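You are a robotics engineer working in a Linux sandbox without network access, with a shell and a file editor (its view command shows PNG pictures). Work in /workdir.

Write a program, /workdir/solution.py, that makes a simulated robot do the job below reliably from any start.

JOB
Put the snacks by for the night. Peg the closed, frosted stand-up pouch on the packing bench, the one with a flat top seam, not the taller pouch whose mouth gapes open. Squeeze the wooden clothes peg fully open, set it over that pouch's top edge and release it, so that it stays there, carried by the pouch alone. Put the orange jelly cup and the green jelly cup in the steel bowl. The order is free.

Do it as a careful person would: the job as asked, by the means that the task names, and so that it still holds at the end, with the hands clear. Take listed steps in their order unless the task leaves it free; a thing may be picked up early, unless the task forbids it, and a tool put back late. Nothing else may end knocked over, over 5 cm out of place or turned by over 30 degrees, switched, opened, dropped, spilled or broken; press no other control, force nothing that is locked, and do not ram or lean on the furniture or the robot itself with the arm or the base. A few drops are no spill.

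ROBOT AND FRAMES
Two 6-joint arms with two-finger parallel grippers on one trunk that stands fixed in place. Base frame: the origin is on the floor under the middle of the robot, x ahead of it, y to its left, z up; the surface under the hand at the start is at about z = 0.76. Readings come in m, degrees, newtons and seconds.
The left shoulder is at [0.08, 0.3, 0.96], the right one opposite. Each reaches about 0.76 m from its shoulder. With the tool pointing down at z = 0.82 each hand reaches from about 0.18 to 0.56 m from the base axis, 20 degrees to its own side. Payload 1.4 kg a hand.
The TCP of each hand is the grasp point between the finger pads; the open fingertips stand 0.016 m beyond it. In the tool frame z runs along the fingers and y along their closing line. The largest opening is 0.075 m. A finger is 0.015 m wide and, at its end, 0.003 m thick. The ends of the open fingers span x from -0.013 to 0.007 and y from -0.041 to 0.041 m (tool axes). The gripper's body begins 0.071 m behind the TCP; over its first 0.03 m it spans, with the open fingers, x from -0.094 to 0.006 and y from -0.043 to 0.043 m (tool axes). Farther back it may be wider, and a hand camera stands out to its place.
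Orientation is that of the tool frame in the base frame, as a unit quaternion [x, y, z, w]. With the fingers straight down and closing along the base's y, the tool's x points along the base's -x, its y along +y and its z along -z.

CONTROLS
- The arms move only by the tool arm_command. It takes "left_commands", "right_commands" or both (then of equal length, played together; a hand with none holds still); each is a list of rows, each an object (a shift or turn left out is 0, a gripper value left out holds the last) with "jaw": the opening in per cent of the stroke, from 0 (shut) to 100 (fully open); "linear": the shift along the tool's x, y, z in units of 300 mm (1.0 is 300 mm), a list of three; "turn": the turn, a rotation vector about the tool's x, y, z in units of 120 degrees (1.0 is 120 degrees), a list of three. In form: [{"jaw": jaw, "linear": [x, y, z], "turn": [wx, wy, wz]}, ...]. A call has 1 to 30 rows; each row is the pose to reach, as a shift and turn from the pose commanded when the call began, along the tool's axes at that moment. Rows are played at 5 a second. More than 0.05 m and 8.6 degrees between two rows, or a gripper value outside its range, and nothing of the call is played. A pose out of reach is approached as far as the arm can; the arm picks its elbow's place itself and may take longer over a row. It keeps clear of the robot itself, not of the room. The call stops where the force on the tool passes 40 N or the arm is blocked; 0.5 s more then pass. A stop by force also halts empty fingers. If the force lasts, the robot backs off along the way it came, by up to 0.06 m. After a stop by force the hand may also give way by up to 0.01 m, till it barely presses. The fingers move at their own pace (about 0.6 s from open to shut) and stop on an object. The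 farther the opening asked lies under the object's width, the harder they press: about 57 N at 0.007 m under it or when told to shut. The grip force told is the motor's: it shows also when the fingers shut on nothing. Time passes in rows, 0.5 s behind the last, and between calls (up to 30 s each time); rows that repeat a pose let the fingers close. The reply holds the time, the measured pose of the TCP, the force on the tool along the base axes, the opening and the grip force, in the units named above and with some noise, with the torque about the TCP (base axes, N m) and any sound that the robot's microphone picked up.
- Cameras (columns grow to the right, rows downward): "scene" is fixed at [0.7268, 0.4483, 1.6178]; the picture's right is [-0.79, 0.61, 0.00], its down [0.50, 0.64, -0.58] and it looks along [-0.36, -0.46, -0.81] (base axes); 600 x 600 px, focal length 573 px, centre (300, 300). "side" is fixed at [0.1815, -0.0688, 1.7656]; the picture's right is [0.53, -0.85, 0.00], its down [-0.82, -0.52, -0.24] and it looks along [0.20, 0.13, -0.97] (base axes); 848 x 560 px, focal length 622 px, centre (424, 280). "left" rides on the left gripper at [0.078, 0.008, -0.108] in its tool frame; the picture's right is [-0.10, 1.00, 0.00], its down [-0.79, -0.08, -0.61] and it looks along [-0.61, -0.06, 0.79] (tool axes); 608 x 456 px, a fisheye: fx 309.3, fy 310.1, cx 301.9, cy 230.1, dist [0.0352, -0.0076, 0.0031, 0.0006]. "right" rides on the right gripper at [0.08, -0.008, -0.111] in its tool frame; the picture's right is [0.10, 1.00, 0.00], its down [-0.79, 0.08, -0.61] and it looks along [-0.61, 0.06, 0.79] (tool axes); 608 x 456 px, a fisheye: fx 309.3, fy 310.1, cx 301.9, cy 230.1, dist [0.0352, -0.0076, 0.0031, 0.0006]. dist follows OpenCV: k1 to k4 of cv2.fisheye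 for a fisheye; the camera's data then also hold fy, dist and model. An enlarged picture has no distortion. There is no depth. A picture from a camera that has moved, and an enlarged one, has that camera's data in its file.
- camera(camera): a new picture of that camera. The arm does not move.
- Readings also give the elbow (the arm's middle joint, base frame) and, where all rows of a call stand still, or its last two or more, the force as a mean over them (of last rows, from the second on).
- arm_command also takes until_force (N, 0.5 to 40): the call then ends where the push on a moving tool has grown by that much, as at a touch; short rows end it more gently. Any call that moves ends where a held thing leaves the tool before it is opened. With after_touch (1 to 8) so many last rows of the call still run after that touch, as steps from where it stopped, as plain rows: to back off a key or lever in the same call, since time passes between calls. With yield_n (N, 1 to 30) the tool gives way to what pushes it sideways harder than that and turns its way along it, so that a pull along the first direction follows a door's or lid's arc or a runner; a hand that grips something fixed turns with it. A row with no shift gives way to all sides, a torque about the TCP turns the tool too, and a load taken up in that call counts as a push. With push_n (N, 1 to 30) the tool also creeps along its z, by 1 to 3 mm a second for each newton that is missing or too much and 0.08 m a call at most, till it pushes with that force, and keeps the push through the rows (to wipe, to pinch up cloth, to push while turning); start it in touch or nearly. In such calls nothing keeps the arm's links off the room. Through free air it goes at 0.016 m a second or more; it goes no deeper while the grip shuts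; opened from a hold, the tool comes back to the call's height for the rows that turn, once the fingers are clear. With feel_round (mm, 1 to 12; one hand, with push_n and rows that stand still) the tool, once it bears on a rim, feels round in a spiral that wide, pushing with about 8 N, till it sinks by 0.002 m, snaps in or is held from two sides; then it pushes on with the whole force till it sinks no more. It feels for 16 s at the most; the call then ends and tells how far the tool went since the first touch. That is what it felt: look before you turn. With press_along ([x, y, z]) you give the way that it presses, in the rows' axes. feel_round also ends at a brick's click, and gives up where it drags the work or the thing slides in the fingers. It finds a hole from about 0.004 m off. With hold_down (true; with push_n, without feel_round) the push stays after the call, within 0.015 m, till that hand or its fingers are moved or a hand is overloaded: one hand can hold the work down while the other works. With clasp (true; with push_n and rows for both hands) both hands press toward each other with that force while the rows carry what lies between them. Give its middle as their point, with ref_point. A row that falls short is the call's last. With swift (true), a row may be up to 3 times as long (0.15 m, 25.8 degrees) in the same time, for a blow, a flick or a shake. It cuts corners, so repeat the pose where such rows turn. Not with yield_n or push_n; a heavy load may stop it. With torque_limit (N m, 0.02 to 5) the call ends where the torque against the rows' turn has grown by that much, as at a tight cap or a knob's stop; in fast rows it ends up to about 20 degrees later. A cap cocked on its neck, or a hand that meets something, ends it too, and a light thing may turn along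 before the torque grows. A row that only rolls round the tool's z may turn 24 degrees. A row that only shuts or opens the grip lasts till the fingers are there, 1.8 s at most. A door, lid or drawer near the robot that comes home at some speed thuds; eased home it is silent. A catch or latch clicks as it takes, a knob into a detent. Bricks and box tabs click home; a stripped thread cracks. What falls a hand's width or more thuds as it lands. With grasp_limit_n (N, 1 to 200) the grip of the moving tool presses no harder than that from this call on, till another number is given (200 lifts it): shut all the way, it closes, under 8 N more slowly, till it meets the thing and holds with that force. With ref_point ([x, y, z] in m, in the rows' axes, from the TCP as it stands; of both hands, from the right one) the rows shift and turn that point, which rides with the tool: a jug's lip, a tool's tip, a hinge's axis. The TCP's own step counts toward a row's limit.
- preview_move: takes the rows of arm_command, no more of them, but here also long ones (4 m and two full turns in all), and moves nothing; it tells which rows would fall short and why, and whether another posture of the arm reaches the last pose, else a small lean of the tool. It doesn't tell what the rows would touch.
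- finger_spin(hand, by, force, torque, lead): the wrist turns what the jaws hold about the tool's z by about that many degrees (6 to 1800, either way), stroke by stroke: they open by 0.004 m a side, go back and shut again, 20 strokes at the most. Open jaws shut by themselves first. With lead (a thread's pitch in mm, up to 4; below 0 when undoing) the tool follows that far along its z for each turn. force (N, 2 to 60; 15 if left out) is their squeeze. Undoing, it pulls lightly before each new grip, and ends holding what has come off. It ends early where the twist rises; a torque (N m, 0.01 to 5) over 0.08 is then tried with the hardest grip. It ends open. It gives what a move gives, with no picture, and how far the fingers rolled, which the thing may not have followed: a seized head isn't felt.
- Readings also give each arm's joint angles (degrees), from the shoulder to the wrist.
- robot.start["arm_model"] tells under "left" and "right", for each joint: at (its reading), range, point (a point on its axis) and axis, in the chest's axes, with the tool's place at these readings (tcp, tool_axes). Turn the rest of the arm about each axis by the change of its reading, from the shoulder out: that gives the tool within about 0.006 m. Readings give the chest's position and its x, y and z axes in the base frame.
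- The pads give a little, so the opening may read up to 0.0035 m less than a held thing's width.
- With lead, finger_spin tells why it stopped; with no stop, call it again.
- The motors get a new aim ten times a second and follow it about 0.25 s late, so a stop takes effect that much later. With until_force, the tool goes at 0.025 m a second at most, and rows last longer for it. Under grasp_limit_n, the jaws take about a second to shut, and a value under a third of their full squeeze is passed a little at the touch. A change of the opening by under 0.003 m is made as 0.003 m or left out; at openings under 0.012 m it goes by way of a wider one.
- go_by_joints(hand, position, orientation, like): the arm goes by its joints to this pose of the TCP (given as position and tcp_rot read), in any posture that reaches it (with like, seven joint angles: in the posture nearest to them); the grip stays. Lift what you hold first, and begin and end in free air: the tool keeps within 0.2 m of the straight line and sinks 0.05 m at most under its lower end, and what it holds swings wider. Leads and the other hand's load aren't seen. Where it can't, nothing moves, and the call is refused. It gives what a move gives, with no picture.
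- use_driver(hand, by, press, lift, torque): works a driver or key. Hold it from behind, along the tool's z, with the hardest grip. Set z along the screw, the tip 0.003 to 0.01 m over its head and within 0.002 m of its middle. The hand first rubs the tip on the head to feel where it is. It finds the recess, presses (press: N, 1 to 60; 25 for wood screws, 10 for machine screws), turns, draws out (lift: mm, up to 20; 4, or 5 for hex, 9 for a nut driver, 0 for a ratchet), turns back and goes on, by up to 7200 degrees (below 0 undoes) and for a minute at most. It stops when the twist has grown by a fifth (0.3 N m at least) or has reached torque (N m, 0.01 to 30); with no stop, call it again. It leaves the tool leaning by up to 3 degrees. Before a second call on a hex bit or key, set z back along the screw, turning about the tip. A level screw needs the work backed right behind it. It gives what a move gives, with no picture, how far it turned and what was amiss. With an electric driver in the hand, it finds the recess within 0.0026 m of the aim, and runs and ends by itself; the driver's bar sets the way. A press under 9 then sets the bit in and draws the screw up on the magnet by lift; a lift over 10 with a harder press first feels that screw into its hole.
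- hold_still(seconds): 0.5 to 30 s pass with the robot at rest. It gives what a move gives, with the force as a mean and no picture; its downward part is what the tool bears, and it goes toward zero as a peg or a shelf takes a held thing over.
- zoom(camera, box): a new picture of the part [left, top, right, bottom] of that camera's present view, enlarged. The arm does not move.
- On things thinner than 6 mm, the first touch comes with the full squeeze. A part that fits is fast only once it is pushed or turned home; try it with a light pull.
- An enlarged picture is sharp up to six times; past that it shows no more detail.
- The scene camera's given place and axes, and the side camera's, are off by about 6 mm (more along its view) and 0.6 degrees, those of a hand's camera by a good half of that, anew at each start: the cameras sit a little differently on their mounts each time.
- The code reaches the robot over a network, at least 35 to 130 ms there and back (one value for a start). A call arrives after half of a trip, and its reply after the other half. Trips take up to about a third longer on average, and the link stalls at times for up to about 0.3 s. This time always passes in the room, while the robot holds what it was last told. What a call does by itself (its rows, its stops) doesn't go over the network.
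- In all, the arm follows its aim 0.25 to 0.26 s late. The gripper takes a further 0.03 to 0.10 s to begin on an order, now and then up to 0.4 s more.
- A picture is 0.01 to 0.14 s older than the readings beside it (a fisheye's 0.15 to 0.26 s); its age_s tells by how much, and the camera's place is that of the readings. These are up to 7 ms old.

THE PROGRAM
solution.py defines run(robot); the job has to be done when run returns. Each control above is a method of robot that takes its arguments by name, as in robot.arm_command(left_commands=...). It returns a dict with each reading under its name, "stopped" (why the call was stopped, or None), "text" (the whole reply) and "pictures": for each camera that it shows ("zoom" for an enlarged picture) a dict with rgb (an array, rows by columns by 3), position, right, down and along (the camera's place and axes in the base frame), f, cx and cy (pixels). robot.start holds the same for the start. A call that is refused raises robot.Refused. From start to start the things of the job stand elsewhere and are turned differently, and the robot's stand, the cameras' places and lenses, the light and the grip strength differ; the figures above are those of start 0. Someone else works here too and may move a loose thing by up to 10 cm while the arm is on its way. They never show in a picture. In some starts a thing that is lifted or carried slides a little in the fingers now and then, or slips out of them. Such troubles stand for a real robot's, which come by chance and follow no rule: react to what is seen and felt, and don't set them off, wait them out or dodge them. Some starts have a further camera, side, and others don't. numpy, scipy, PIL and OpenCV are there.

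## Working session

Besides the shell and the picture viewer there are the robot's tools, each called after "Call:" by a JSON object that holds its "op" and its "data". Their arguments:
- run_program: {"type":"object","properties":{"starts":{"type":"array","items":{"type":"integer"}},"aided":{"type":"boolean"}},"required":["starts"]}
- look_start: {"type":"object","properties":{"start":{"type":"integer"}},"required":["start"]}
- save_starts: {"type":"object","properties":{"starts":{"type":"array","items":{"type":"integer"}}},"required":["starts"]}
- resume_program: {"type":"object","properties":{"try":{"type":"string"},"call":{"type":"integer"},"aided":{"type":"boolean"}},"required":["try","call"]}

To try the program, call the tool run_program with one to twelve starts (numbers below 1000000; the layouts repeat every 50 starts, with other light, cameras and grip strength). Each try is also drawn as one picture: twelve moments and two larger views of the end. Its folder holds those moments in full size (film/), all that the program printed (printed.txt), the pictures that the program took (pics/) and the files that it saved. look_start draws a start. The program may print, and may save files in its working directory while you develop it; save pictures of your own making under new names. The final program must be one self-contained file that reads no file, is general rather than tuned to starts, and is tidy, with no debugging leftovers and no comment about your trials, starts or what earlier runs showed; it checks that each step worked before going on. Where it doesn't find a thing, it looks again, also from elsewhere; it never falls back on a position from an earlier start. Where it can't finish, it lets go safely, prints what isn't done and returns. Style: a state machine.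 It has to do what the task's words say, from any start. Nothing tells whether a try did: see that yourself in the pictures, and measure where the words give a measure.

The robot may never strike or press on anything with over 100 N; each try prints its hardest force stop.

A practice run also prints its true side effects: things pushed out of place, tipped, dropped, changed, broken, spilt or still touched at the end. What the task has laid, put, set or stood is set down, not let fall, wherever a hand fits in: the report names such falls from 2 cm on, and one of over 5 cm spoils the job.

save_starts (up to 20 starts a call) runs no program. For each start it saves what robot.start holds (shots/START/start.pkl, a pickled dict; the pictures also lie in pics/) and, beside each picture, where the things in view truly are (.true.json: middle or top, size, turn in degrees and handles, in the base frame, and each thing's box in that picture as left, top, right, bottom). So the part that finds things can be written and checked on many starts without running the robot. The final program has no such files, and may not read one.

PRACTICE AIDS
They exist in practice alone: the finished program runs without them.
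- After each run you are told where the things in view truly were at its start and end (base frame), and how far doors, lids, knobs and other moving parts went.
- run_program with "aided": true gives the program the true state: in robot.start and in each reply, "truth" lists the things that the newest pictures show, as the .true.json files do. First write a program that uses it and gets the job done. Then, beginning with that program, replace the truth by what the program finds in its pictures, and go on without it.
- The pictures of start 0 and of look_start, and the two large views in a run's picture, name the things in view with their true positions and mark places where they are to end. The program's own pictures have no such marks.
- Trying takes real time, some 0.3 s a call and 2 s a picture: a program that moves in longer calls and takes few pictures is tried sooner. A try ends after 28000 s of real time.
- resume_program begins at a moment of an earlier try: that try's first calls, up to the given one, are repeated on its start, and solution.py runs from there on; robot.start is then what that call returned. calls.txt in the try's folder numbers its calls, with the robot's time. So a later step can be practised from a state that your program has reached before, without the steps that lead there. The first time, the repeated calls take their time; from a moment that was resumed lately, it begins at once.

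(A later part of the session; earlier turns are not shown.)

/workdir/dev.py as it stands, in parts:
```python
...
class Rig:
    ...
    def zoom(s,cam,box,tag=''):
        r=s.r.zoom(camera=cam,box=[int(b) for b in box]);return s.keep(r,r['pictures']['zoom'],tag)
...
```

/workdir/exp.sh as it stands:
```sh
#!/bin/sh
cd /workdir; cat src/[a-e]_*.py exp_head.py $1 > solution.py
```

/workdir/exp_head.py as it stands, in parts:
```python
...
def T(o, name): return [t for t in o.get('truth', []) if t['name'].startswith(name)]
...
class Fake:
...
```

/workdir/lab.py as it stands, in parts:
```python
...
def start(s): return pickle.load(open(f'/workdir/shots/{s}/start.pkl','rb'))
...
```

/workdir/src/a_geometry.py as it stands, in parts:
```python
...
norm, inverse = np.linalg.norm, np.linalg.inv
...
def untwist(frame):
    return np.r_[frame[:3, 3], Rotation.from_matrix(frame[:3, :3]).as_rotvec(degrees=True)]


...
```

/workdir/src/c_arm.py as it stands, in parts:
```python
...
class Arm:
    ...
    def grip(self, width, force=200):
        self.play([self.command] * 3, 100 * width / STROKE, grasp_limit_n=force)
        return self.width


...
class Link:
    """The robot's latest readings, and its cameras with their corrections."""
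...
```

```bash
cd /workdir && cat > x_sq.py <<'E'
def run(robot):
    def tl(o, tag):
        j = T(o, 'clothes peg jaw'); p = [t for t in T(o, 'clothes peg') if t['name'] == 'clothes peg']
        print(tag, o['right_width'], o['right_grasp_force'], j and (j[0]['now'], j[0]['pivot']), p and (p[0]['centre'], p[0]['tilt']), 'SOUND' * ('heard' in o['text']))
    tl(robot.zoom(camera='right', box=[200, 150, 400, 350]), 'start')
    for f in (3, 3, 14, 28, 200):
        o = robot.arm_command(right_commands=[{'jaw': 0}] * 3, grasp_limit_n=f)
        tl(o, f)
        tl(robot.zoom(camera='right', box=[200, 150, 400, 350]), ' seen')
E
./exp.sh x_sq.py
```

```text
(no output)
```

Call:
{"op": "resume_program", "data": {"try": "115_start707", "call": 129, "aided": true}}

```text
start 707: the program crashed; ended at 212 s after 1 calls; force stops 0; side effects: none; picture: runs/116_start707/film.png
truly, at the start (base frame, m): clothes peg jaw middle [0.363, 0.069, 0.769], turned to -0.0 degrees (shut 0.0, open 12.0); clothes peg middle [0.367, 0.071, 0.763], turned -151.0 degrees; green wafer roll pouch middle [0.485, 0.106, 0.84], turned 63.0 degrees; jelly cup middle [0.306, 0.134, 0.771], turned -79.0 degrees; steel mixing bowl middle [0.578, -0.192, 0.805], turned -129.0 degrees; jelly cup middle [0.354, -0.072, 0.771], turned -92.0 degrees; memo pad middle [0.579, 0.28, 0.764], turned -110.0 degrees; sealer timer dial middle [0.561, -0.415, 0.791], turned to 0.0 degrees (shut 0.0, open 240.0); clear wrapper middle [0.621, 0.311, 0.76], its own corners [[0.588, 0.349, 0.76], [0.58, 0.28, 0.76], [0.655, 0.272, 0.76], [0.662, 0.341, 0.76]], 100% lying open; sealer arm middle [0.713, -0.42, 0.902], turned to -0.0 degrees (shut 0.0, open 20.0); heat sealer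 middle [0.73, -0.42, 0.809], turned -90.0 degrees; tea carton flap middle [0.727, 0.162, 0.768], turned to 52.0 degrees (shut 0.0, open 88.0); foil tea packet middle [0.795, 0.167, 0.77], turned 94.0 degrees; tea carton middle [0.793, 0.167, 0.772], turned 94.0 degrees
truly, at the end (base frame, m): clothes peg jaw middle [0.429, -0.269, 0.765], turned to -0.0 degrees (shut 0.0, open 12.0); clothes peg middle [0.434, -0.276, 0.765], turned 75.0 degrees; green wafer roll pouch middle [0.485, 0.106, 0.84], turned 63.0 degrees; jelly cup middle [0.306, 0.134, 0.771], turned -79.0 degrees; steel mixing bowl middle [0.578, -0.192, 0.805], turned -129.0 degrees; jelly cup middle [0.354, -0.072, 0.771], turned -92.0 degrees; sealer timer dial middle [0.561, -0.415, 0.791], turned to 0.0 degrees (shut 0.0, open 240.0); heat sealer middle [0.73, -0.42, 0.809], turned -90.0 degrees; sealer arm middle [0.713, -0.42, 0.902], turned to -0.0 degrees (shut 0.0, open 20.0); memo pad middle [0.579, 0.28, 0.764], turned -110.0 degrees; clear wrapper middle [0.621, 0.311, 0.76], its own corners [[0.588, 0.349, 0.76], [0.58, 0.28, 0.76], [0.655, 0.272, 0.76], [0.662, 0.341, 0.76]], 100% lying open
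truly, parts that move: clothes peg jaw turns from 0 (shut) to 12 (open) degrees: -0 at the start, -0 to -0 on the way, -0 at the end; sealer timer dial turns from 0 (shut) to 240 (open) degrees: 0 at the start, 0 to 0 on the way, 0 at the end; sealer arm turns from 0 (shut) to 20 (open) degrees: -0 at the start, -0 to -0 on the way, -0 at the end; tea carton flap turns from 0 (shut) to 88 (open) degrees: 52 at the start, 52 to 52 on the way, 52 at the end
Traceback (most recent call last):
  File "solution.py", line 1899, in run
    tl(robot.zoom(camera='right', box=[200, 150, 400, 350]), 'start')
    ~~^^^^^^^^^^^^^^^^^^^^^^^^^^^^^^^^^^^^^^^^^^^^^^^^^^^^^^^^^^^^^^^
  File "solution.py", line 1898, in tl
    print(tag, o['right_width'], o['right_grasp_force'], j and (j[0]['now'], j[0]['pivot']), p and (p[0]['centre'], p[0]['tilt']), 'SOUND' * ('heard' in o['text']))
               ~^^^^^^^^^^^^^^^
KeyError: 'right_width'
```

View /workdir/runs/115_start707/fit114_right_peg_0.97.jpg

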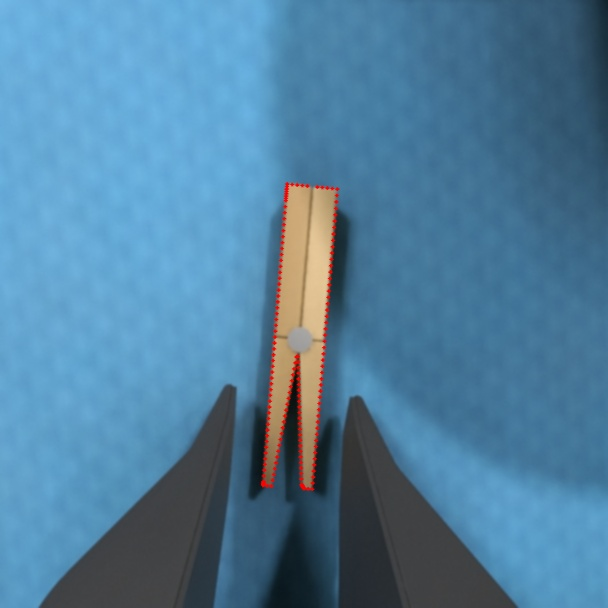

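```bash
cd /workdir && sed -i "s/o\['right_width'\], o\['right_grasp_force'\]/o.get('right_width'), o.get('right_grasp_force')/" x_sq.py && ./exp.sh x_sq.py
```

```text
(no output)
```

Call:
{"op": "resume_program", "data": {"try": "115_start707", "call": 129, "aided": true}}

```text
start 707: the program ran to its end; ended at 220 s after 11 calls; force stops 0; side effects: peg is still touched; peg jaw is still touched; picture: runs/117_start707/film.png
truly, at the start (base frame, m): clothes peg jaw middle [0.363, 0.069, 0.769], turned to -0.0 degrees (shut 0.0, open 12.0); clothes peg middle [0.367, 0.071, 0.763], turned -151.0 degrees; green wafer roll pouch middle [0.485, 0.106, 0.84], turned 63.0 degrees; jelly cup middle [0.306, 0.134, 0.771], turned -79.0 degrees; steel mixing bowl middle [0.578, -0.192, 0.805], turned -129.0 degrees; jelly cup middle [0.354, -0.072, 0.771], turned -92.0 degrees; memo pad middle [0.579, 0.28, 0.764], turned -110.0 degrees; sealer timer dial middle [0.561, -0.415, 0.791], turned to 0.0 degrees (shut 0.0, open 240.0); clear wrapper middle [0.621, 0.311, 0.76], its own corners [[0.588, 0.349, 0.76], [0.58, 0.28, 0.76], [0.655, 0.272, 0.76], [0.662, 0.341, 0.76]], 100% lying open; sealer arm middle [0.713, -0.42, 0.902], turned to -0.0 degrees (shut 0.0, open 20.0); heat sealer middle [0.73, -0.42, 0.809], turned -90.0 degrees; tea carton flap middle [0.727, 0.162, 0.768], turned to 52.0 degrees (shut 0.0, open 88.0); foil tea packet middle [0.795, 0.167, 0.77], turned 94.0 degrees; tea carton middle [0.793, 0.167, 0.772], turned 94.0 degrees
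truly, at the end (base frame, m): clothes peg jaw middle [0.43, -0.266, 0.765], turned to 12.0 degrees (shut 0.0, open 12.0); clothes peg middle [0.435, -0.273, 0.765], turned 67.0 degrees; green wafer roll pouch middle [0.485, 0.106, 0.84], turned 63.0 degrees; jelly cup middle [0.306, 0.134, 0.771], turned -79.0 degrees; steel mixing bowl middle [0.578, -0.192, 0.805], turned -129.0 degrees; jelly cup middle [0.354, -0.072, 0.771], turned -92.0 degrees; sealer timer dial middle [0.561, -0.415, 0.791], turned to 0.0 degrees (shut 0.0, open 240.0); heat sealer middle [0.73, -0.42, 0.809], turned -90.0 degrees; sealer arm middle [0.713, -0.42, 0.902], turned to -0.0 degrees (shut 0.0, open 20.0); memo pad middle [0.579, 0.28, 0.764], turned -110.0 degrees; clear wrapper middle [0.621, 0.311, 0.76], its own corners [[0.588, 0.349, 0.76], [0.58, 0.28, 0.76], [0.655, 0.272, 0.76], [0.662, 0.341, 0.76]], 100% lying open
truly, parts that move: clothes peg jaw turns from 0 (shut) to 12 (open) degrees: -0 at the start, -0 to 12 on the way, 12 at the end; sealer timer dial turns from 0 (shut) to 240 (open) degrees: 0 at the start, 0 to 0 on the way, 0 at the end; sealer arm turns from 0 (shut) to 20 (open) degrees: -0 at the start, -0 to -0 on the way, -0 at the end; tea carton flap turns from 0 (shut) to 88 (open) degrees: 52 at the start, 52 to 52 on the way, 52 at the end
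start None None (-0.0, [0.431, -0.275, 0.765]) ([0.434, -0.276, 0.765], 90) 
3 0.0076 41.4 (12.0, [0.433, -0.272, 0.765]) ([0.435, -0.273, 0.765], 91) SOUND
 seen None None (12.0, [0.433, -0.272, 0.765]) ([0.435, -0.273, 0.765], 91) 
3 0.0076 41.7 (12.0, [0.432, -0.272, 0.765]) ([0.435, -0.273, 0.765], 91) 
 seen None None (12.0, [0.432, -0.272, 0.765]) ([0.435, -0.273, 0.765], 91) 
14 0.0076 42.0 (12.0, [0.432, -0.272, 0.765]) ([0.435, -0.273, 0.765], 91) 
 seen None None (12.0, [0.432, -0.272, 0.765]) ([0.435, -0.273, 0.765], 91) 
28 0.0076 41.2 (12.0, [0.432, -0.271, 0.765]) ([0.435, -0.273, 0.765], 91) 
 seen None None (12.0, [0.432, -0.271, 0.765]) ([0.435, -0.273, 0.765], 91) 
200 0.0076 42.4 (12.0, [0.432, -0.271, 0.765]) ([0.435, -0.273, 0.765], 91) 
 seen None None (12.0, [0.432, -0.271, 0.765]) ([0.435, -0.273, 0.765], 91)
```

```bash
cd /workdir && sed -n 88,120p src/c_arm.py; cat > x_sq.py <<'E'
def run(robot):
    def tl(o, tag):
        j = T(o, 'clothes peg jaw'); p = [t for t in T(o, 'clothes peg') if t['name'] == 'clothes peg']
        print(tag, o.get('right_width'), o.get('right_grasp_force'), j and (j[0]['now'], j[0]['pivot']), p and (p[0]['centre'], p[0]['tilt']), 'SOUND' * ('heard' in o['text']))
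    tl(robot.zoom(camera='right', box=[200, 150, 400, 350]), 'start')
    for f in FS:
        o = robot.arm_command(right_commands=[{'jaw': 0, 'linear': [0, 0, -1e-4]}] * 3, grasp_limit_n=f)
        tl(o, f)
FS = (200,)
E
./exp.sh x_sq.py
```

```text
        swing = np.degrees(np.arcsin(np.clip(local[..., Y, Z], -1, 1)))
        rest = turn(Z, -swing) @ turn(Y, -np.degrees(pitch)) @ local @ turn(Y, -90)
        roll = np.degrees(np.arctan2(rest[..., Z, Y], rest[..., Y, Y]))
        joints = np.stack([-self.side * yaw, lift, elbow, np.degrees(pitch) + 90 - lift - elbow,
                           90 + self.side * swing, -self.side * roll], -1)
        room = np.minimum(joints - LIMITS[:, 0], LIMITS[:, 1] - joints).min(-1)
        return joints, np.minimum(room, 1000 * (UPPER_ARM + fore - span))

    def balls(self, joints, width, load=None):
        """Middles and radii of balls that cover the hand and its load, then nine for the limbs."""
        shoulder, elbow, wrist, knuckle, tool = self.frames(joints)
        hand = np.r_[finger_balls(width), BODY_BALLS]
        if load is not None:
            hand = np.r_[hand, load.balls]
        limbs = [at(a) + (at(b) - at(a)) * share for a, b in ((shoulder, elbow), (elbow, wrist))
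                 for share in (0.25, 0.5, 0.75, 1)] + [at(knuckle @ shift(z=0.065))]
        radii = np.r_[hand[:, 3] + 0.04 * norm(hand[:, :3], axis=1), np.full(len(limbs), 0.055)]
        return np.concatenate([carry(tool, hand[:, :3]), np.stack(limbs, -2)], -2), radii

    def play(self, poses, jaw=None, **options):
        """Sends the poses as rows. Returns why the robot stopped, or None."""
        for begin in range(0, len(poses), 30):
            steps = [untwist(inverse(self.command) @ target) for target in poses[begin:begin + 30]]
            rows = [{'linear': list(step[:3] / 0.3), 'turn': list(step[3:] / 120)} for step in steps]
            if jaw is not None:
                rows[0]['jaw'] = jaw
            stopped = self.link.move(**{f'{self.name}_commands': rows}, **options)
            if stopped:
                self.command, self.lead = self.tool, np.zeros(6)
                return stopped
            aims = np.array([self.command, *poses[begin:begin + 30]])
            for change in np.diff(self.solve(aims)[0], axis=0):
                self.lead = np.clip(self.lead + change, -PLAY, PLAY)
```

Call:
{"op": "resume_program", "data": {"try": "115_start707", "call": 129, "aided": true}}

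```text
start 707: the program ran to its end; ended at 214 s after 2 calls; force stops 0; side effects: peg is still touched; peg jaw is still touched; picture: runs/118_start707/film.png
truly, at the start (base frame, m): clothes peg jaw middle [0.363, 0.069, 0.769], turned to -0.0 degrees (shut 0.0, open 12.0); clothes peg middle [0.367, 0.071, 0.763], turned -151.0 degrees; green wafer roll pouch middle [0.485, 0.106, 0.84], turned 63.0 degrees; jelly cup middle [0.306, 0.134, 0.771], turned -79.0 degrees; steel mixing bowl middle [0.578, -0.192, 0.805], turned -129.0 degrees; jelly cup middle [0.354, -0.072, 0.771], turned -92.0 degrees; memo pad middle [0.579, 0.28, 0.764], turned -110.0 degrees; sealer timer dial middle [0.561, -0.415, 0.791], turned to 0.0 degrees (shut 0.0, open 240.0); clear wrapper middle [0.621, 0.311, 0.76], its own corners [[0.588, 0.349, 0.76], [0.58, 0.28, 0.76], [0.655, 0.272, 0.76], [0.662, 0.341, 0.76]], 100% lying open; sealer arm middle [0.713, -0.42, 0.902], turned to -0.0 degrees (shut 0.0, open 20.0); heat sealer middle [0.73, -0.42, 0.809], turned -90.0 degrees; tea carton flap middle [0.727, 0.162, 0.768], turned to 52.0 degrees (shut 0.0, open 88.0); foil tea packet middle [0.795, 0.167, 0.77], turned 94.0 degrees; tea carton middle [0.793, 0.167, 0.772], turned 94.0 degrees
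truly, at the end (base frame, m): clothes peg jaw middle [0.433, -0.251, 0.766], turned to 12.0 degrees (shut 0.0, open 12.0); clothes peg middle [0.438, -0.258, 0.766], turned 69.0 degrees; green wafer roll pouch middle [0.485, 0.106, 0.84], turned 63.0 degrees; jelly cup middle [0.306, 0.134, 0.771], turned -79.0 degrees; steel mixing bowl middle [0.578, -0.192, 0.805], turned -129.0 degrees; jelly cup middle [0.354, -0.072, 0.771], turned -92.0 degrees; sealer timer dial middle [0.561, -0.415, 0.791], turned to 0.0 degrees (shut 0.0, open 240.0); heat sealer middle [0.73, -0.42, 0.809], turned -90.0 degrees; sealer arm middle [0.713, -0.42, 0.902], turned to -0.0 degrees (shut 0.0, open 20.0); memo pad middle [0.579, 0.28, 0.764], turned -110.0 degrees; clear wrapper middle [0.621, 0.311, 0.76], its own corners [[0.588, 0.349, 0.76], [0.58, 0.28, 0.76], [0.655, 0.272, 0.76], [0.662, 0.341, 0.76]], 100% lying open
truly, parts that move: clothes peg jaw turns from 0 (shut) to 12 (open) degrees: -0 at the start, -0 to 12 on the way, 12 at the end; sealer timer dial turns from 0 (shut) to 240 (open) degrees: 0 at the start, 0 to 0 on the way, 0 at the end; sealer arm turns from 0 (shut) to 20 (open) degrees: -0 at the start, -0 to -0 on the way, -0 at the end; tea carton flap turns from 0 (shut) to 88 (open) degrees: 52 at the start, 52 to 52 on the way, 52 at the end
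start None None (-0.0, [0.431, -0.275, 0.765]) ([0.434, -0.276, 0.765], 90) 
200 0.004 54.6 (12.0, [0.436, -0.257, 0.766]) ([0.438, -0.258, 0.766], 93) SOUND
```

```bash
cd /workdir && sed -i "s/^FS = .*/FS = (3, 3, 28, 200, 28, 3, 28, 200)/; s/\[0, 0, -1e-4\]}/[0, 0, 0], 'turn': [0, 0, 0]}/" x_sq.py && ./exp.sh x_sq.py
```

```text
(no output)
```

Call:
{"op": "resume_program", "data": {"try": "115_start707", "call": 129, "aided": true}}

```text
start 707: the program ran to its end; ended at 223 s after 9 calls; force stops 0; side effects: peg is still touched; peg jaw is still touched; picture: runs/119_start707/film.png
truly, at the start (base frame, m): clothes peg jaw middle [0.363, 0.069, 0.769], turned to -0.0 degrees (shut 0.0, open 12.0); clothes peg middle [0.367, 0.071, 0.763], turned -151.0 degrees; green wafer roll pouch middle [0.485, 0.106, 0.84], turned 63.0 degrees; jelly cup middle [0.306, 0.134, 0.771], turned -79.0 degrees; steel mixing bowl middle [0.578, -0.192, 0.805], turned -129.0 degrees; jelly cup middle [0.354, -0.072, 0.771], turned -92.0 degrees; memo pad middle [0.579, 0.28, 0.764], turned -110.0 degrees; sealer timer dial middle [0.561, -0.415, 0.791], turned to 0.0 degrees (shut 0.0, open 240.0); clear wrapper middle [0.621, 0.311, 0.76], its own corners [[0.588, 0.349, 0.76], [0.58, 0.28, 0.76], [0.655, 0.272, 0.76], [0.662, 0.341, 0.76]], 100% lying open; sealer arm middle [0.713, -0.42, 0.902], turned to -0.0 degrees (shut 0.0, open 20.0); heat sealer middle [0.73, -0.42, 0.809], turned -90.0 degrees; tea carton flap middle [0.727, 0.162, 0.768], turned to 52.0 degrees (shut 0.0, open 88.0); foil tea packet middle [0.795, 0.167, 0.77], turned 94.0 degrees; tea carton middle [0.793, 0.167, 0.772], turned 94.0 degrees
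truly, at the end (base frame, m): clothes peg jaw middle [0.43, -0.266, 0.765], turned to 12.0 degrees (shut 0.0, open 12.0); clothes peg middle [0.435, -0.272, 0.765], turned 67.0 degrees; green wafer roll pouch middle [0.485, 0.106, 0.84], turned 63.0 degrees; jelly cup middle [0.306, 0.134, 0.771], turned -79.0 degrees; steel mixing bowl middle [0.578, -0.192, 0.805], turned -129.0 degrees; jelly cup middle [0.354, -0.072, 0.771], turned -92.0 degrees; sealer timer dial middle [0.561, -0.415, 0.791], turned to 0.0 degrees (shut 0.0, open 240.0); heat sealer middle [0.73, -0.42, 0.809], turned -90.0 degrees; sealer arm middle [0.713, -0.42, 0.902], turned to -0.0 degrees (shut 0.0, open 20.0); memo pad middle [0.579, 0.28, 0.764], turned -110.0 degrees; clear wrapper middle [0.621, 0.311, 0.76], its own corners [[0.588, 0.349, 0.76], [0.58, 0.28, 0.76], [0.655, 0.272, 0.76], [0.662, 0.341, 0.76]], 100% lying open
truly, parts that move: clothes peg jaw turns from 0 (shut) to 12 (open) degrees: -0 at the start, -0 to 12 on the way, 12 at the end; sealer timer dial turns from 0 (shut) to 240 (open) degrees: 0 at the start, 0 to 0 on the way, 0 at the end; sealer arm turns from 0 (shut) to 20 (open) degrees: -0 at the start, -0 to -0 on the way, -0 at the end; tea carton flap turns from 0 (shut) to 88 (open) degrees: 52 at the start, 52 to 52 on the way, 52 at the end
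start None None (-0.0, [0.431, -0.275, 0.765]) ([0.434, -0.276, 0.765], 90) 
3 0.0076 41.4 (12.0, [0.433, -0.272, 0.765]) ([0.435, -0.273, 0.765], 91) SOUND
3 0.0076 41.9 (12.0, [0.432, -0.272, 0.765]) ([0.435, -0.273, 0.765], 91) 
28 0.0076 40.8 (12.0, [0.432, -0.272, 0.765]) ([0.435, -0.273, 0.765], 91) 
200 0.0076 41.6 (12.0, [0.432, -0.272, 0.765]) ([0.435, -0.273, 0.765], 91) 
28 0.0076 41.5 (12.0, [0.432, -0.271, 0.765]) ([0.435, -0.273, 0.765], 91) 
3 0.0076 41.8 (12.0, [0.432, -0.271, 0.765]) ([0.435, -0.272, 0.765], 91) 
28 0.0076 42.0 (12.0, [0.432, -0.271, 0.765]) ([0.435, -0.272, 0.765], 91) 
200 0.0076 42.2 (12.0, [0.432, -0.271, 0.765]) ([0.435, -0.272, 0.765], 91)
```

```bash
cd /workdir && grep -E "grip right" runs/115_start707/log.txt | sed -n '18,40p'; sed -n 204,235p src/c_arm.py; cat runs/119_start707/calls.txt | tail -10; ls runs/119_start707
```

```text
  [220] grip right (0.044,) -> 0.0437 F=0.0
  [237] grip right (0.028,) -> 0.0281 F=0.0
  [255] grip right (0.028,) -> 0.0281 F=0.1
  [267] grip right (0, 200) -> 0.0061 F=54.6 z=763.0
  [275] grip right (0.021,) -> 0.0211 F=0.0 z=758.5
  [294] grip right (0.028,) -> 0.0281 F=0.0
  [303] grip right (0, 200) -> 0.0079 F=55.5 z=755.4
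  [304] grip right (0, 28) -> 0.0083 F=29.4 z=755.4
  [305] grip right (0,) -> 0.0079 F=55.2 z=755.4
  [306] grip right (0, 28) -> 0.0083 F=29.1 z=755.4
  [307] grip right (0, 3) -> 0.0115 F=7.8 z=755.4
  [311] grip right (0, 28) -> 0.0085 F=26.0 z=959.6
  [312] grip right (0,) -> 0.0081 F=55.1 z=959.7
  [313] grip right (0, 28) -> 0.0085 F=29.4 z=959.4
  [343] grip right (0, 14) -> 0.0092 F=17.9 z=914.4
  [344] grip right (0, 28) -> 0.0085 F=27.1 z=914.2
  [345] grip right (0,) -> 0.0081 F=54.7 z=914.9
  [346] grip right (0, 28) -> 0.0085 F=29.1 z=914.8
  [353] grip right (0, 14) -> 0.0094 F=17.4 z=917.6
  [354] grip right (0, 6) -> 0.0097 F=7.5 z=917.7
  [355] grip right (0.021,) -> 0.0209 F=0.0 z=917.6
  [356] grip right (0.045,) -> 0.0448 F=0.0

    def move(self, **arguments):
        self.readings = self.robot.arm_command(**arguments)
        return self.readings['stopped']

    def correct(self, camera, frame):
        axes = self.arms[camera].tool[:3, :3] if camera in self.arms else np.eye(3)
        return pose(axes @ self.offsets[camera]) @ frame

    def lens(self, camera):
        """The camera as it stands now."""
        lens = Lens(self.lenses[camera].data)
        if camera in self.arms:
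            lens.frame = self.arms[camera].tool @ self.mounts[camera]
        lens.frame = self.correct(camera, lens.frame)
        return lens

    def look(self, camera, point=None, radius=None):
        """A new picture: the whole view, or enlarged around a point."""
        if point is None:
            picture = self.robot.camera(camera=camera)['pictures'][camera]
        else:
            lens = self.lens(camera)
            half = np.clip(radius * lens.scale(point), 20, lens.size.min() / 2)
            middle = np.clip(lens.project(point), half, lens.size - half)
            box = [int(edge) for edge in (*(middle - half), *(middle + half))]
            picture = self.robot.zoom(camera=camera, box=box)['pictures']['zoom']
        view = View(picture, self.gains[camera])
        view.frame = self.correct(camera, view.frame)
        return view


129 212.0 s zoom
130 212.1 s zoom
131 215.0 s arm_command
132 216.2 s arm_command
133 217.4 s arm_command
134 218.6 s arm_command
135 219.8 s arm_command
136 221.0 s arm_command
137 222.2 s arm_command
138 223.4 s arm_command
calls.txt
film
film.png
pics
printed.txt
solution.py
```

```bash
cd /workdir && sed -i "s/^FS = .*/FS = (20, 200, 28, 3, 28, 200)/; s/\[0, 0, 0\], 'turn': \[0, 0, 0\]}/[0, 0, 1e-17], 'turn': [0, 1e-17, 0]}/" x_sq.py && ./exp.sh x_sq.py; grep -h "grip" runs/113_start6*/log.txt | grep -E "\(0, (28|3|14|6|18)\)" | sed -E 's/.*grip (left|right) \(0, ([0-9]+)\).*F=([0-9]+).*/\1 \2 \3/' | sort | uniq -c | tr '\n' '|' | sed -E 's/ +/ /g'
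```

```text
 4 left 14 15| 1 left 14 16| 3 left 14 17| 2 left 14 18| 2 left 18 14| 1 left 18 15| 1 left 18 17| 2 left 28 23| 1 left 28 24| 2 left 28 25| 2 left 28 26| 4 left 28 27| 15 left 28 28| 6 left 28 29| 8 left 28 30| 3 left 28 31| 3 left 28 32| 8 left 3 6| 5 left 3 7| 2 left 6 10| 1 left 6 6| 4 left 6 7| 1 left 6 8| 2 left 6 9| 1 right 14 16| 1 right 18 12| 1 right 18 13| 6 right 18 14| 11 right 18 15| 5 right 18 16| 1 right 18 17| 1 right 28 25| 2 right 28 26| 1 right 28 27| 1 right 3 7| 1 right 6 9|
```

Call:
{"op": "resume_program", "data": {"try": "115_start707", "call": 129, "aided": true}}

```text
start 707: the program ran to its end; ended at 221 s after 7 calls; force stops 0; side effects: peg is still touched; peg jaw is still touched; picture: runs/120_start707/film.png
truly, at the start (base frame, m): clothes peg jaw middle [0.363, 0.069, 0.769], turned to -0.0 degrees (shut 0.0, open 12.0); clothes peg middle [0.367, 0.071, 0.763], turned -151.0 degrees; green wafer roll pouch middle [0.485, 0.106, 0.84], turned 63.0 degrees; jelly cup middle [0.306, 0.134, 0.771], turned -79.0 degrees; steel mixing bowl middle [0.578, -0.192, 0.805], turned -129.0 degrees; jelly cup middle [0.354, -0.072, 0.771], turned -92.0 degrees; memo pad middle [0.579, 0.28, 0.764], turned -110.0 degrees; sealer timer dial middle [0.561, -0.415, 0.791], turned to 0.0 degrees (shut 0.0, open 240.0); clear wrapper middle [0.621, 0.311, 0.76], its own corners [[0.588, 0.349, 0.76], [0.58, 0.28, 0.76], [0.655, 0.272, 0.76], [0.662, 0.341, 0.76]], 100% lying open; sealer arm middle [0.713, -0.42, 0.902], turned to -0.0 degrees (shut 0.0, open 20.0); heat sealer middle [0.73, -0.42, 0.809], turned -90.0 degrees; tea carton flap middle [0.727, 0.162, 0.768], turned to 52.0 degrees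 (shut 0.0, open 88.0); foil tea packet middle [0.795, 0.167, 0.77], turned 94.0 degrees; tea carton middle [0.793, 0.167, 0.772], turned 94.0 degrees
truly, at the end (base frame, m): clothes peg jaw middle [0.429, -0.259, 0.765], turned to 12.0 degrees (shut 0.0, open 12.0); clothes peg middle [0.435, -0.266, 0.765], turned 70.0 degrees; green wafer roll pouch middle [0.485, 0.106, 0.84], turned 63.0 degrees; jelly cup middle [0.306, 0.134, 0.771], turned -79.0 degrees; steel mixing bowl middle [0.578, -0.192, 0.805], turned -129.0 degrees; jelly cup middle [0.354, -0.072, 0.771], turned -92.0 degrees; sealer timer dial middle [0.561, -0.415, 0.791], turned to 0.0 degrees (shut 0.0, open 240.0); heat sealer middle [0.73, -0.42, 0.809], turned -90.0 degrees; sealer arm middle [0.713, -0.42, 0.902], turned to -0.0 degrees (shut 0.0, open 20.0); memo pad middle [0.579, 0.28, 0.764], turned -110.0 degrees; clear wrapper middle [0.621, 0.311, 0.76], its own corners [[0.588, 0.349, 0.76], [0.58, 0.28, 0.76], [0.655, 0.272, 0.76], [0.662, 0.341, 0.76]], 100% lying open
truly, parts that move: clothes peg jaw turns from 0 (shut) to 12 (open) degrees: -0 at the start, -0 to 12 on the way, 12 at the end; sealer timer dial turns from 0 (shut) to 240 (open) degrees: 0 at the start, 0 to 0 on the way, 0 at the end; sealer arm turns from 0 (shut) to 20 (open) degrees: -0 at the start, -0 to -0 on the way, -0 at the end; tea carton flap turns from 0 (shut) to 88 (open) degrees: 52 at the start, 52 to 52 on the way, 52 at the end
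start None None (-0.0, [0.431, -0.275, 0.765]) ([0.434, -0.276, 0.765], 90) 
20 0.0065 33.0 (12.0, [0.432, -0.265, 0.765]) ([0.435, -0.266, 0.765], 90) SOUND
200 0.0065 33.5 (12.0, [0.432, -0.265, 0.765]) ([0.435, -0.266, 0.765], 90) 
28 0.0065 33.1 (12.0, [0.432, -0.265, 0.765]) ([0.435, -0.266, 0.765], 90) 
3 0.0065 33.4 (12.0, [0.432, -0.265, 0.765]) ([0.435, -0.266, 0.765], 90) 
28 0.0065 33.1 (12.0, [0.432, -0.265, 0.765]) ([0.435, -0.266, 0.765], 90) 
200 0.0065 33.6 (12.0, [0.432, -0.265, 0.765]) ([0.435, -0.266, 0.765], 90)
```

```bash
cd /workdir && cat > x_sq.py <<'E'
def run(robot):
    def tl(o, tag):
        j = T(o, 'clothes peg jaw'); p = [t for t in T(o, 'clothes peg') if t['name'] == 'clothes peg']
        print(tag, o.get('right_width'), o.get('right_grasp_force'), j and (j[0]['now'], j[0]['pivot']), p and (p[0]['centre'], p[0]['tilt']), 'SOUND' * ('heard' in o['text']))
    tl(robot.zoom(camera='right', box=[200, 150, 400, 350]), 'start')
    for w, f in FS:
        rows = [{'linear': [0, 0, 1e-17], 'turn': [0, 1e-17, 0]} for _ in range(3)]; rows[0]['jaw'] = w / 0.75
        o = robot.arm_command(right_commands=rows, grasp_limit_n=f)
        tl(o, (w, f))
FS = ((13, 200), (9, 200), (0, 200), (0, 28), (0, 3), (0, 28), (0, 200))
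E
./exp.sh x_sq.py
```

```text
(no output)
```

Call:
{"op": "resume_program", "data": {"try": "115_start707", "call": 129, "aided": true}}

```text
start 707: the program ran to its end; ended at 221 s after 8 calls; force stops 0; side effects: peg is still touched; peg jaw is still touched; picture: runs/121_start707/film.png
truly, at the start (base frame, m): clothes peg jaw middle [0.363, 0.069, 0.769], turned to -0.0 degrees (shut 0.0, open 12.0); clothes peg middle [0.367, 0.071, 0.763], turned -151.0 degrees; green wafer roll pouch middle [0.485, 0.106, 0.84], turned 63.0 degrees; jelly cup middle [0.306, 0.134, 0.771], turned -79.0 degrees; steel mixing bowl middle [0.578, -0.192, 0.805], turned -129.0 degrees; jelly cup middle [0.354, -0.072, 0.771], turned -92.0 degrees; memo pad middle [0.579, 0.28, 0.764], turned -110.0 degrees; sealer timer dial middle [0.561, -0.415, 0.791], turned to 0.0 degrees (shut 0.0, open 240.0); clear wrapper middle [0.621, 0.311, 0.76], its own corners [[0.588, 0.349, 0.76], [0.58, 0.28, 0.76], [0.655, 0.272, 0.76], [0.662, 0.341, 0.76]], 100% lying open; sealer arm middle [0.713, -0.42, 0.902], turned to -0.0 degrees (shut 0.0, open 20.0); heat sealer middle [0.73, -0.42, 0.809], turned -90.0 degrees; tea carton flap middle [0.727, 0.162, 0.768], turned to 52.0 degrees (shut 0.0, open 88.0); foil tea packet middle [0.795, 0.167, 0.77], turned 94.0 degrees; tea carton middle [0.793, 0.167, 0.772], turned 94.0 degrees
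truly, at the end (base frame, m): clothes peg jaw middle [0.43, -0.261, 0.766], turned to 12.0 degrees (shut 0.0, open 12.0); clothes peg middle [0.436, -0.268, 0.766], turned 68.0 degrees; green wafer roll pouch middle [0.485, 0.106, 0.84], turned 63.0 degrees; jelly cup middle [0.306, 0.134, 0.771], turned -79.0 degrees; steel mixing bowl middle [0.578, -0.192, 0.805], turned -129.0 degrees; jelly cup middle [0.354, -0.072, 0.771], turned -92.0 degrees; sealer timer dial middle [0.561, -0.415, 0.791], turned to 0.0 degrees (shut 0.0, open 240.0); heat sealer middle [0.73, -0.42, 0.809], turned -90.0 degrees; sealer arm middle [0.713, -0.42, 0.902], turned to -0.0 degrees (shut 0.0, open 20.0); memo pad middle [0.579, 0.28, 0.764], turned -110.0 degrees; clear wrapper middle [0.621, 0.311, 0.76], its own corners [[0.588, 0.349, 0.76], [0.58, 0.28, 0.76], [0.655, 0.272, 0.76], [0.662, 0.341, 0.76]], 100% lying open
truly, parts that move: clothes peg jaw turns from 0 (shut) to 12 (open) degrees: -0 at the start, -0 to 12 on the way, 12 at the end; sealer timer dial turns from 0 (shut) to 240 (open) degrees: 0 at the start, 0 to 0 on the way, 0 at the end; sealer arm turns from 0 (shut) to 20 (open) degrees: -0 at the start, -0 to -0 on the way, -0 at the end; tea carton flap turns from 0 (shut) to 88 (open) degrees: 52 at the start, 52 to 52 on the way, 52 at the end
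start None None (-0.0, [0.431, -0.275, 0.765]) ([0.434, -0.276, 0.765], 90) 
(13, 200) 0.0128 0.1 (-0.0, [0.431, -0.275, 0.765]) ([0.434, -0.275, 0.765], 90) 
(9, 200) 0.0113 7.4 (1.0, [0.431, -0.27, 0.765]) ([0.434, -0.271, 0.765], 90) 
(0, 200) 0.0067 33.8 (12.0, [0.433, -0.267, 0.766]) ([0.436, -0.268, 0.766], 90) SOUND
(0, 28) 0.0067 34.1 (12.0, [0.433, -0.267, 0.766]) ([0.436, -0.268, 0.766], 90) 
(0, 3) 0.0067 33.8 (12.0, [0.433, -0.267, 0.766]) ([0.436, -0.268, 0.766], 90) 
(0, 28) 0.0067 34.1 (12.0, [0.433, -0.267, 0.766]) ([0.436, -0.268, 0.766], 90) 
(0, 200) 0.0067 34.3 (12.0, [0.433, -0.267, 0.766]) ([0.436, -0.268, 0.766], 90)
```

```bash
cd /workdir && cat > x_sq.py <<'E'
def run(robot):
    def tl(o, tag):
        j = T(o, 'clothes peg jaw'); p = [t for t in T(o, 'clothes peg') if t['name'] == 'clothes peg']
        print(tag, o.get('right_width'), o.get('right_grasp_force'), j and (j[0]['now'], j[0]['pivot']), p and (p[0]['centre'], p[0]['tilt']), 'SOUND' * ('heard' in o['text']))
    F = Fake(robot); o = robot.hold_still(seconds=0.5); F.start.update({k: v for k, v in o.items() if k != 'pictures'})
    L = Link(F); arm = L.arms['right']
    print(untwist(inverse(arm.command) @ arm.command).tolist())
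    for w, f in FS:
        arm.grip(w / 1000, f)
        tl(L.readings, (w, f))
    print(L.readings['text'][:900])
FS = ((0, 3), (0, 28), (0, 200), (0, 28), (0, 3))
E
./exp.sh x_sq.py
```

```text
(no output)
```

Call:
{"op": "resume_program", "data": {"try": "115_start707", "call": 129, "aided": true}}

```text
start 707: the program ran to its end; ended at 222 s after 10 calls; force stops 0; side effects: peg is still touched; peg jaw is still touched; picture: runs/122_start707/film.png
truly, at the start (base frame, m): clothes peg jaw middle [0.363, 0.069, 0.769], turned to -0.0 degrees (shut 0.0, open 12.0); clothes peg middle [0.367, 0.071, 0.763], turned -151.0 degrees; green wafer roll pouch middle [0.485, 0.106, 0.84], turned 63.0 degrees; jelly cup middle [0.306, 0.134, 0.771], turned -79.0 degrees; steel mixing bowl middle [0.578, -0.192, 0.805], turned -129.0 degrees; jelly cup middle [0.354, -0.072, 0.771], turned -92.0 degrees; memo pad middle [0.579, 0.28, 0.764], turned -110.0 degrees; sealer timer dial middle [0.561, -0.415, 0.791], turned to 0.0 degrees (shut 0.0, open 240.0); clear wrapper middle [0.621, 0.311, 0.76], its own corners [[0.588, 0.349, 0.76], [0.58, 0.28, 0.76], [0.655, 0.272, 0.76], [0.662, 0.341, 0.76]], 100% lying open; sealer arm middle [0.713, -0.42, 0.902], turned to -0.0 degrees (shut 0.0, open 20.0); heat sealer middle [0.73, -0.42, 0.809], turned -90.0 degrees; tea carton flap middle [0.727, 0.162, 0.768], turned to 52.0 degrees (shut 0.0, open 88.0); foil tea packet middle [0.795, 0.167, 0.77], turned 94.0 degrees; tea carton middle [0.793, 0.167, 0.772], turned 94.0 degrees
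truly, at the end (base frame, m): clothes peg jaw middle [0.434, -0.245, 0.766], turned to 12.0 degrees (shut 0.0, open 12.0); clothes peg middle [0.44, -0.252, 0.766], turned 69.0 degrees; green wafer roll pouch middle [0.485, 0.106, 0.84], turned 63.0 degrees; jelly cup middle [0.306, 0.134, 0.771], turned -79.0 degrees; steel mixing bowl middle [0.578, -0.192, 0.805], turned -129.0 degrees; jelly cup middle [0.354, -0.072, 0.771], turned -92.0 degrees; sealer timer dial middle [0.561, -0.415, 0.791], turned to 0.0 degrees (shut 0.0, open 240.0); heat sealer middle [0.73, -0.42, 0.809], turned -90.0 degrees; sealer arm middle [0.713, -0.42, 0.902], turned to -0.0 degrees (shut 0.0, open 20.0); memo pad middle [0.579, 0.28, 0.764], turned -110.0 degrees; clear wrapper middle [0.621, 0.311, 0.76], its own corners [[0.588, 0.349, 0.76], [0.58, 0.28, 0.76], [0.655, 0.272, 0.76], [0.662, 0.341, 0.76]], 100% lying open
truly, parts that move: clothes peg jaw turns from 0 (shut) to 12 (open) degrees: -0 at the start, -0 to 12 on the way, 12 at the end; sealer timer dial turns from 0 (shut) to 240 (open) degrees: 0 at the start, 0 to 0 on the way, 0 at the end; sealer arm turns from 0 (shut) to 20 (open) degrees: -0 at the start, -0 to -0 on the way, -0 at the end; tea carton flap turns from 0 (shut) to 88 (open) degrees: 52 at the start, 52 to 52 on the way, 52 at the end
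[2.7755575615628914e-17, 5.551115123125783e-17, 0.0, -2.044298954869124e-17, -1.1815699298169235e-15, -9.453161296302225e-16]
SOUND
(0, 3) 0.0034 9.4 (12.0, [0.437, -0.251, 0.766]) ([0.44, -0.252, 0.766], 91) SOUND
(0, 28) 0.0032 24.3 (12.0, [0.437, -0.251, 0.766]) ([0.44, -0.252, 0.766], 91) 
(0, 200) 0.0029 54.4 (12.0, [0.437, -0.251, 0.766]) ([0.44, -0.252, 0.766], 91) 
(0, 28) 0.0031 28.8 (12.0, [0.437, -0.251, 0.766]) ([0.44, -0.252, 0.766], 91) 
(0, 3) 0.0038 6.8 (12.0, [0.437, -0.251, 0.766]) ([0.44, -0.252, 0.766], 91) 
time: 221.6
left_position: [0.36, 0.3263, 1.0633]
left_tcp_rot: [-0.042, 0.988, 0.003, 0.15]
left_contact_force: [-0.7, 0.3, 0.3]
left_mean force: [-0.9, 0.14, -0.64]
left_torque: [-0.01, -0.05, -0.02]
left_width: 0.0275
left_grasp_force: 0.0
left_joint angles: [-5.2, 3.0, 0.0, 81.8, 78.1, 89.5, -0.4]
left_elbow: [0.0941, 0.3032, 1.2241]
right_position: [0.4215, -0.2942, 0.7734]
right_tcp_rot: [0.761, 0.595, 0.202, -0.162]
right_contact_force: [-0.9, -0.5, 1.3]
right_mean force: [-0.9, -0.2, 1.03]
right_torque: [-0.02, 0.01, 0.03]
right_width: 0.0038
right_grasp_force: 6.8
right_joint angles: [-18.6, 40.5, 0.0, 112.7, 29.9, 60.2, 84.6]
right_elbow: [0.2409, -0.3611, 1.1609]
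right joints allow a turn about the tool's z of: [30.0, -210.0]
chest position: [-0.0, 0.0002, 0.96]
chest axes: [[1.0, 0.0, 0.0], [0.0, 1.0, 0.0], [0.0, 0.0, 1.0]]
```

```bash
cd /workdir && cat > x_sq.py <<'E'
def run(robot):
    def tl(o, tag):
        j = T(o, 'clothes peg jaw'); p = [t for t in T(o, 'clothes peg') if t['name'] == 'clothes peg']
        print(tag, o['time'], o.get('right_width'), o.get('right_grasp_force'), j and (j[0]['now'], j[0]['pivot']), 'SOUND' * ('heard' in o['text']))
    for w, f, e in FS:
        rows = [{'linear': [e, e, 0], 'turn': [0, e, 0]} for _ in range(3)]; rows[0]['jaw'] = w / 0.75
        o = robot.arm_command(right_commands=rows, grasp_limit_n=f)
        tl(o, (w, f, e))
FS = ((13, 200, 1e-9), (0, 3, 1e-9), (0, 28, 1e-9), (0, 200, 0), (0, 200, 1e-9), (0, 14, 0), (0, 14, 1e-17), (0, 14, 1e-16), (0, 14, 1e-15), (0, 14, 1e-12), (0, 28, 1e-6), (0, 14, 1e-4))
E
./exp.sh x_sq.py
```

```text
(no output)
```

Call:
{"op": "resume_program", "data": {"try": "115_start707", "call": 129, "aided": true}}

```text
start 707: the program ran to its end; ended at 227 s after 12 calls; force stops 0; side effects: peg is still touched; peg jaw is still touched; picture: runs/123_start707/film.png
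truly, at the start (base frame, m): clothes peg jaw middle [0.363, 0.069, 0.769], turned to -0.0 degrees (shut 0.0, open 12.0); clothes peg middle [0.367, 0.071, 0.763], turned -151.0 degrees; green wafer roll pouch middle [0.485, 0.106, 0.84], turned 63.0 degrees; jelly cup middle [0.306, 0.134, 0.771], turned -79.0 degrees; steel mixing bowl middle [0.578, -0.192, 0.805], turned -129.0 degrees; jelly cup middle [0.354, -0.072, 0.771], turned -92.0 degrees; memo pad middle [0.579, 0.28, 0.764], turned -110.0 degrees; sealer timer dial middle [0.561, -0.415, 0.791], turned to 0.0 degrees (shut 0.0, open 240.0); clear wrapper middle [0.621, 0.311, 0.76], its own corners [[0.588, 0.349, 0.76], [0.58, 0.28, 0.76], [0.655, 0.272, 0.76], [0.662, 0.341, 0.76]], 100% lying open; sealer arm middle [0.713, -0.42, 0.902], turned to -0.0 degrees (shut 0.0, open 20.0); heat sealer middle [0.73, -0.42, 0.809], turned -90.0 degrees; tea carton flap middle [0.727, 0.162, 0.768], turned to 52.0 degrees (shut 0.0, open 88.0); foil tea packet middle [0.795, 0.167, 0.77], turned 94.0 degrees; tea carton middle [0.793, 0.167, 0.772], turned 94.0 degrees
truly, at the end (base frame, m): clothes peg jaw middle [0.428, -0.266, 0.765], turned to 12.0 degrees (shut 0.0, open 12.0); clothes peg middle [0.434, -0.272, 0.765], turned 68.0 degrees; green wafer roll pouch middle [0.485, 0.106, 0.84], turned 63.0 degrees; jelly cup middle [0.306, 0.134, 0.771], turned -79.0 degrees; steel mixing bowl middle [0.578, -0.192, 0.805], turned -129.0 degrees; jelly cup middle [0.354, -0.072, 0.771], turned -92.0 degrees; sealer timer dial middle [0.561, -0.415, 0.791], turned to 0.0 degrees (shut 0.0, open 240.0); heat sealer middle [0.73, -0.42, 0.809], turned -90.0 degrees; sealer arm middle [0.713, -0.42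, 0.902], turned to -0.0 degrees (shut 0.0, open 20.0); memo pad middle [0.579, 0.28, 0.764], turned -110.0 degrees; clear wrapper middle [0.621, 0.311, 0.76], its own corners [[0.588, 0.349, 0.76], [0.58, 0.28, 0.76], [0.655, 0.272, 0.76], [0.662, 0.341, 0.76]], 100% lying open
truly, parts that move: clothes peg jaw turns from 0 (shut) to 12 (open) degrees: -0 at the start, -0 to 12 on the way, 12 at the end; sealer timer dial turns from 0 (shut) to 240 (open) degrees: 0 at the start, 0 to 0 on the way, 0 at the end; sealer arm turns from 0 (shut) to 20 (open) degrees: -0 at the start, -0 to -0 on the way, -0 at the end; tea carton flap turns from 0 (shut) to 88 (open) degrees: 52 at the start, 52 to 52 on the way, 52 at the end
(13, 200, 1e-09) 213.4 0.0128 0.1 (-0.0, [0.43, -0.274, 0.765]) 
(0, 3, 1e-09) 215.1 0.0077 34.9 (12.0, [0.431, -0.271, 0.765]) SOUND
(0, 28, 1e-09) 216.3 0.0079 35.0 (12.0, [0.431, -0.271, 0.765]) 
(0, 200, 0) 217.5 0.0079 35.1 (12.0, [0.431, -0.271, 0.765]) 
(0, 200, 1e-09) 218.7 0.0079 35.0 (12.0, [0.431, -0.271, 0.765]) 
(0, 14, 0) 219.9 0.0079 34.8 (12.0, [0.431, -0.271, 0.765]) 
(0, 14, 1e-17) 221.1 0.0079 35.3 (12.0, [0.431, -0.271, 0.765]) 
(0, 14, 1e-16) 222.3 0.0079 35.1 (12.0, [0.431, -0.271, 0.765]) 
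(0, 14, 1e-15) 223.5 0.0079 34.5 (12.0, [0.431, -0.271, 0.765]) 
(0, 14, 1e-12) 224.7 0.0079 35.1 (12.0, [0.431, -0.271, 0.765]) 
(0, 28, 1e-06) 225.8 0.0079 33.8 (12.0, [0.431, -0.271, 0.765]) 
(0, 14, 0.0001) 227.0 0.0079 35.1 (12.0, [0.431, -0.271, 0.765])
```

```bash
cd /workdir && cat > x_sq.py <<'E'
def run(robot):
    def tl(o, tag):
        j = T(o, 'clothes peg jaw'); p = [t for t in T(o, 'clothes peg') if t['name'] == 'clothes peg']
        print(tag, o['time'], o.get('right_width'), o.get('right_grasp_force'), j and (j[0]['now'], j[0]['pivot']), 'SOUND' * ('heard' in o['text']), o['stopped'], [l for l in o['text'].split('\n') if not l.startswith(('left', 'right', 'chest', 'time'))])
    for w, f, e in FS:
        rows = [{'linear': [e, e, 0], 'turn': [0, e, 0]} for _ in range(3)]; rows[0]['jaw'] = w / 0.75
        o = robot.arm_command(right_commands=rows, grasp_limit_n=f)
        tl(o, (w, f, e))
FS = ((13, 200, 1e-9), (0, 3, 1e-9), (0, 200, 1e-9), (0.3, 200, 0), (0, 200, 0), (0, 14, 0), (4, 200, 0), (0, 200, 0), (0, 14, 0))
E
./exp.sh x_sq.py; grep -l "does not ease" runs/*/log.txt; grep -h "grip" runs/1[01]*/log.txt | grep -E "\(0,\) ->" | sed -E 's/.*F=([0-9]+).*/\1/' | sort -n | uniq -c | tr '\n' '|' | sed -E 's/ +/ /g'
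```

```text
 1 40| 6 49| 8 50| 2 51| 7 52| 12 53| 18 54| 15 55| 16 56| 22 57| 8 59| 1 60|
```

Call:
{"op": "resume_program", "data": {"try": "115_start707", "call": 129, "aided": true}}

```text
start 707: the program ran to its end; ended at 224 s after 9 calls; force stops 0; side effects: peg is still touched; peg jaw is still touched; picture: runs/124_start707/film.png
truly, at the start (base frame, m): clothes peg jaw middle [0.363, 0.069, 0.769], turned to -0.0 degrees (shut 0.0, open 12.0); clothes peg middle [0.367, 0.071, 0.763], turned -151.0 degrees; green wafer roll pouch middle [0.485, 0.106, 0.84], turned 63.0 degrees; jelly cup middle [0.306, 0.134, 0.771], turned -79.0 degrees; steel mixing bowl middle [0.578, -0.192, 0.805], turned -129.0 degrees; jelly cup middle [0.354, -0.072, 0.771], turned -92.0 degrees; memo pad middle [0.579, 0.28, 0.764], turned -110.0 degrees; sealer timer dial middle [0.561, -0.415, 0.791], turned to 0.0 degrees (shut 0.0, open 240.0); clear wrapper middle [0.621, 0.311, 0.76], its own corners [[0.588, 0.349, 0.76], [0.58, 0.28, 0.76], [0.655, 0.272, 0.76], [0.662, 0.341, 0.76]], 100% lying open; sealer arm middle [0.713, -0.42, 0.902], turned to -0.0 degrees (shut 0.0, open 20.0); heat sealer middle [0.73, -0.42, 0.809], turned -90.0 degrees; tea carton flap middle [0.727, 0.162, 0.768], turned to 52.0 degrees (shut 0.0, open 88.0); foil tea packet middle [0.795, 0.167, 0.77], turned 94.0 degrees; tea carton middle [0.793, 0.167, 0.772], turned 94.0 degrees
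truly, at the end (base frame, m): clothes peg jaw middle [0.428, -0.266, 0.765], turned to 12.0 degrees (shut 0.0, open 12.0); clothes peg middle [0.434, -0.272, 0.765], turned 68.0 degrees; green wafer roll pouch middle [0.485, 0.106, 0.84], turned 63.0 degrees; jelly cup middle [0.306, 0.134, 0.771], turned -79.0 degrees; steel mixing bowl middle [0.578, -0.192, 0.805], turned -129.0 degrees; jelly cup middle [0.354, -0.072, 0.771], turned -92.0 degrees; sealer timer dial middle [0.561, -0.415, 0.791], turned to 0.0 degrees (shut 0.0, open 240.0); heat sealer middle [0.73, -0.42, 0.809], turned -90.0 degrees; sealer arm middle [0.713, -0.42, 0.902], turned to -0.0 degrees (shut 0.0, open 20.0); memo pad middle [0.579, 0.28, 0.764], turned -110.0 degrees; clear wrapper middle [0.621, 0.311, 0.76], its own corners [[0.588, 0.349, 0.76], [0.58, 0.28, 0.76], [0.655, 0.272, 0.76], [0.662, 0.341, 0.76]], 100% lying open
truly, parts that move: clothes peg jaw turns from 0 (shut) to 12 (open) degrees: -0 at the start, -0 to 12 on the way, 12 at the end; sealer timer dial turns from 0 (shut) to 240 (open) degrees: 0 at the start, 0 to 0 on the way, 0 at the end; sealer arm turns from 0 (shut) to 20 (open) degrees: -0 at the start, -0 to -0 on the way, -0 at the end; tea carton flap turns from 0 (shut) to 88 (open) degrees: 52 at the start, 52 to 52 on the way, 52 at the end
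(13, 200, 1e-09) 213.4 0.0128 0.1 (-0.0, [0.43, -0.274, 0.765])  None []
(0, 3, 1e-09) 215.1 0.0077 34.9 (12.0, [0.431, -0.271, 0.765]) SOUND None ['heard: thud, thud']
(0, 200, 1e-09) 216.3 0.0079 35.0 (12.0, [0.431, -0.271, 0.765])  None []
(0.3, 200, 0) 217.5 0.0079 35.1 (12.0, [0.431, -0.271, 0.765])  None []
(0, 200, 0) 218.7 0.0079 35.0 (12.0, [0.431, -0.271, 0.765])  None []
(0, 14, 0) 219.9 0.0079 34.8 (12.0, [0.431, -0.271, 0.765])  None []
(4, 200, 0) 221.1 0.0079 35.3 (12.0, [0.431, -0.271, 0.765])  None []
(0, 200, 0) 222.3 0.0079 35.1 (12.0, [0.431, -0.271, 0.765])  None []
(0, 14, 0) 223.5 0.0079 34.5 (12.0, [0.431, -0.271, 0.765])  None []
```

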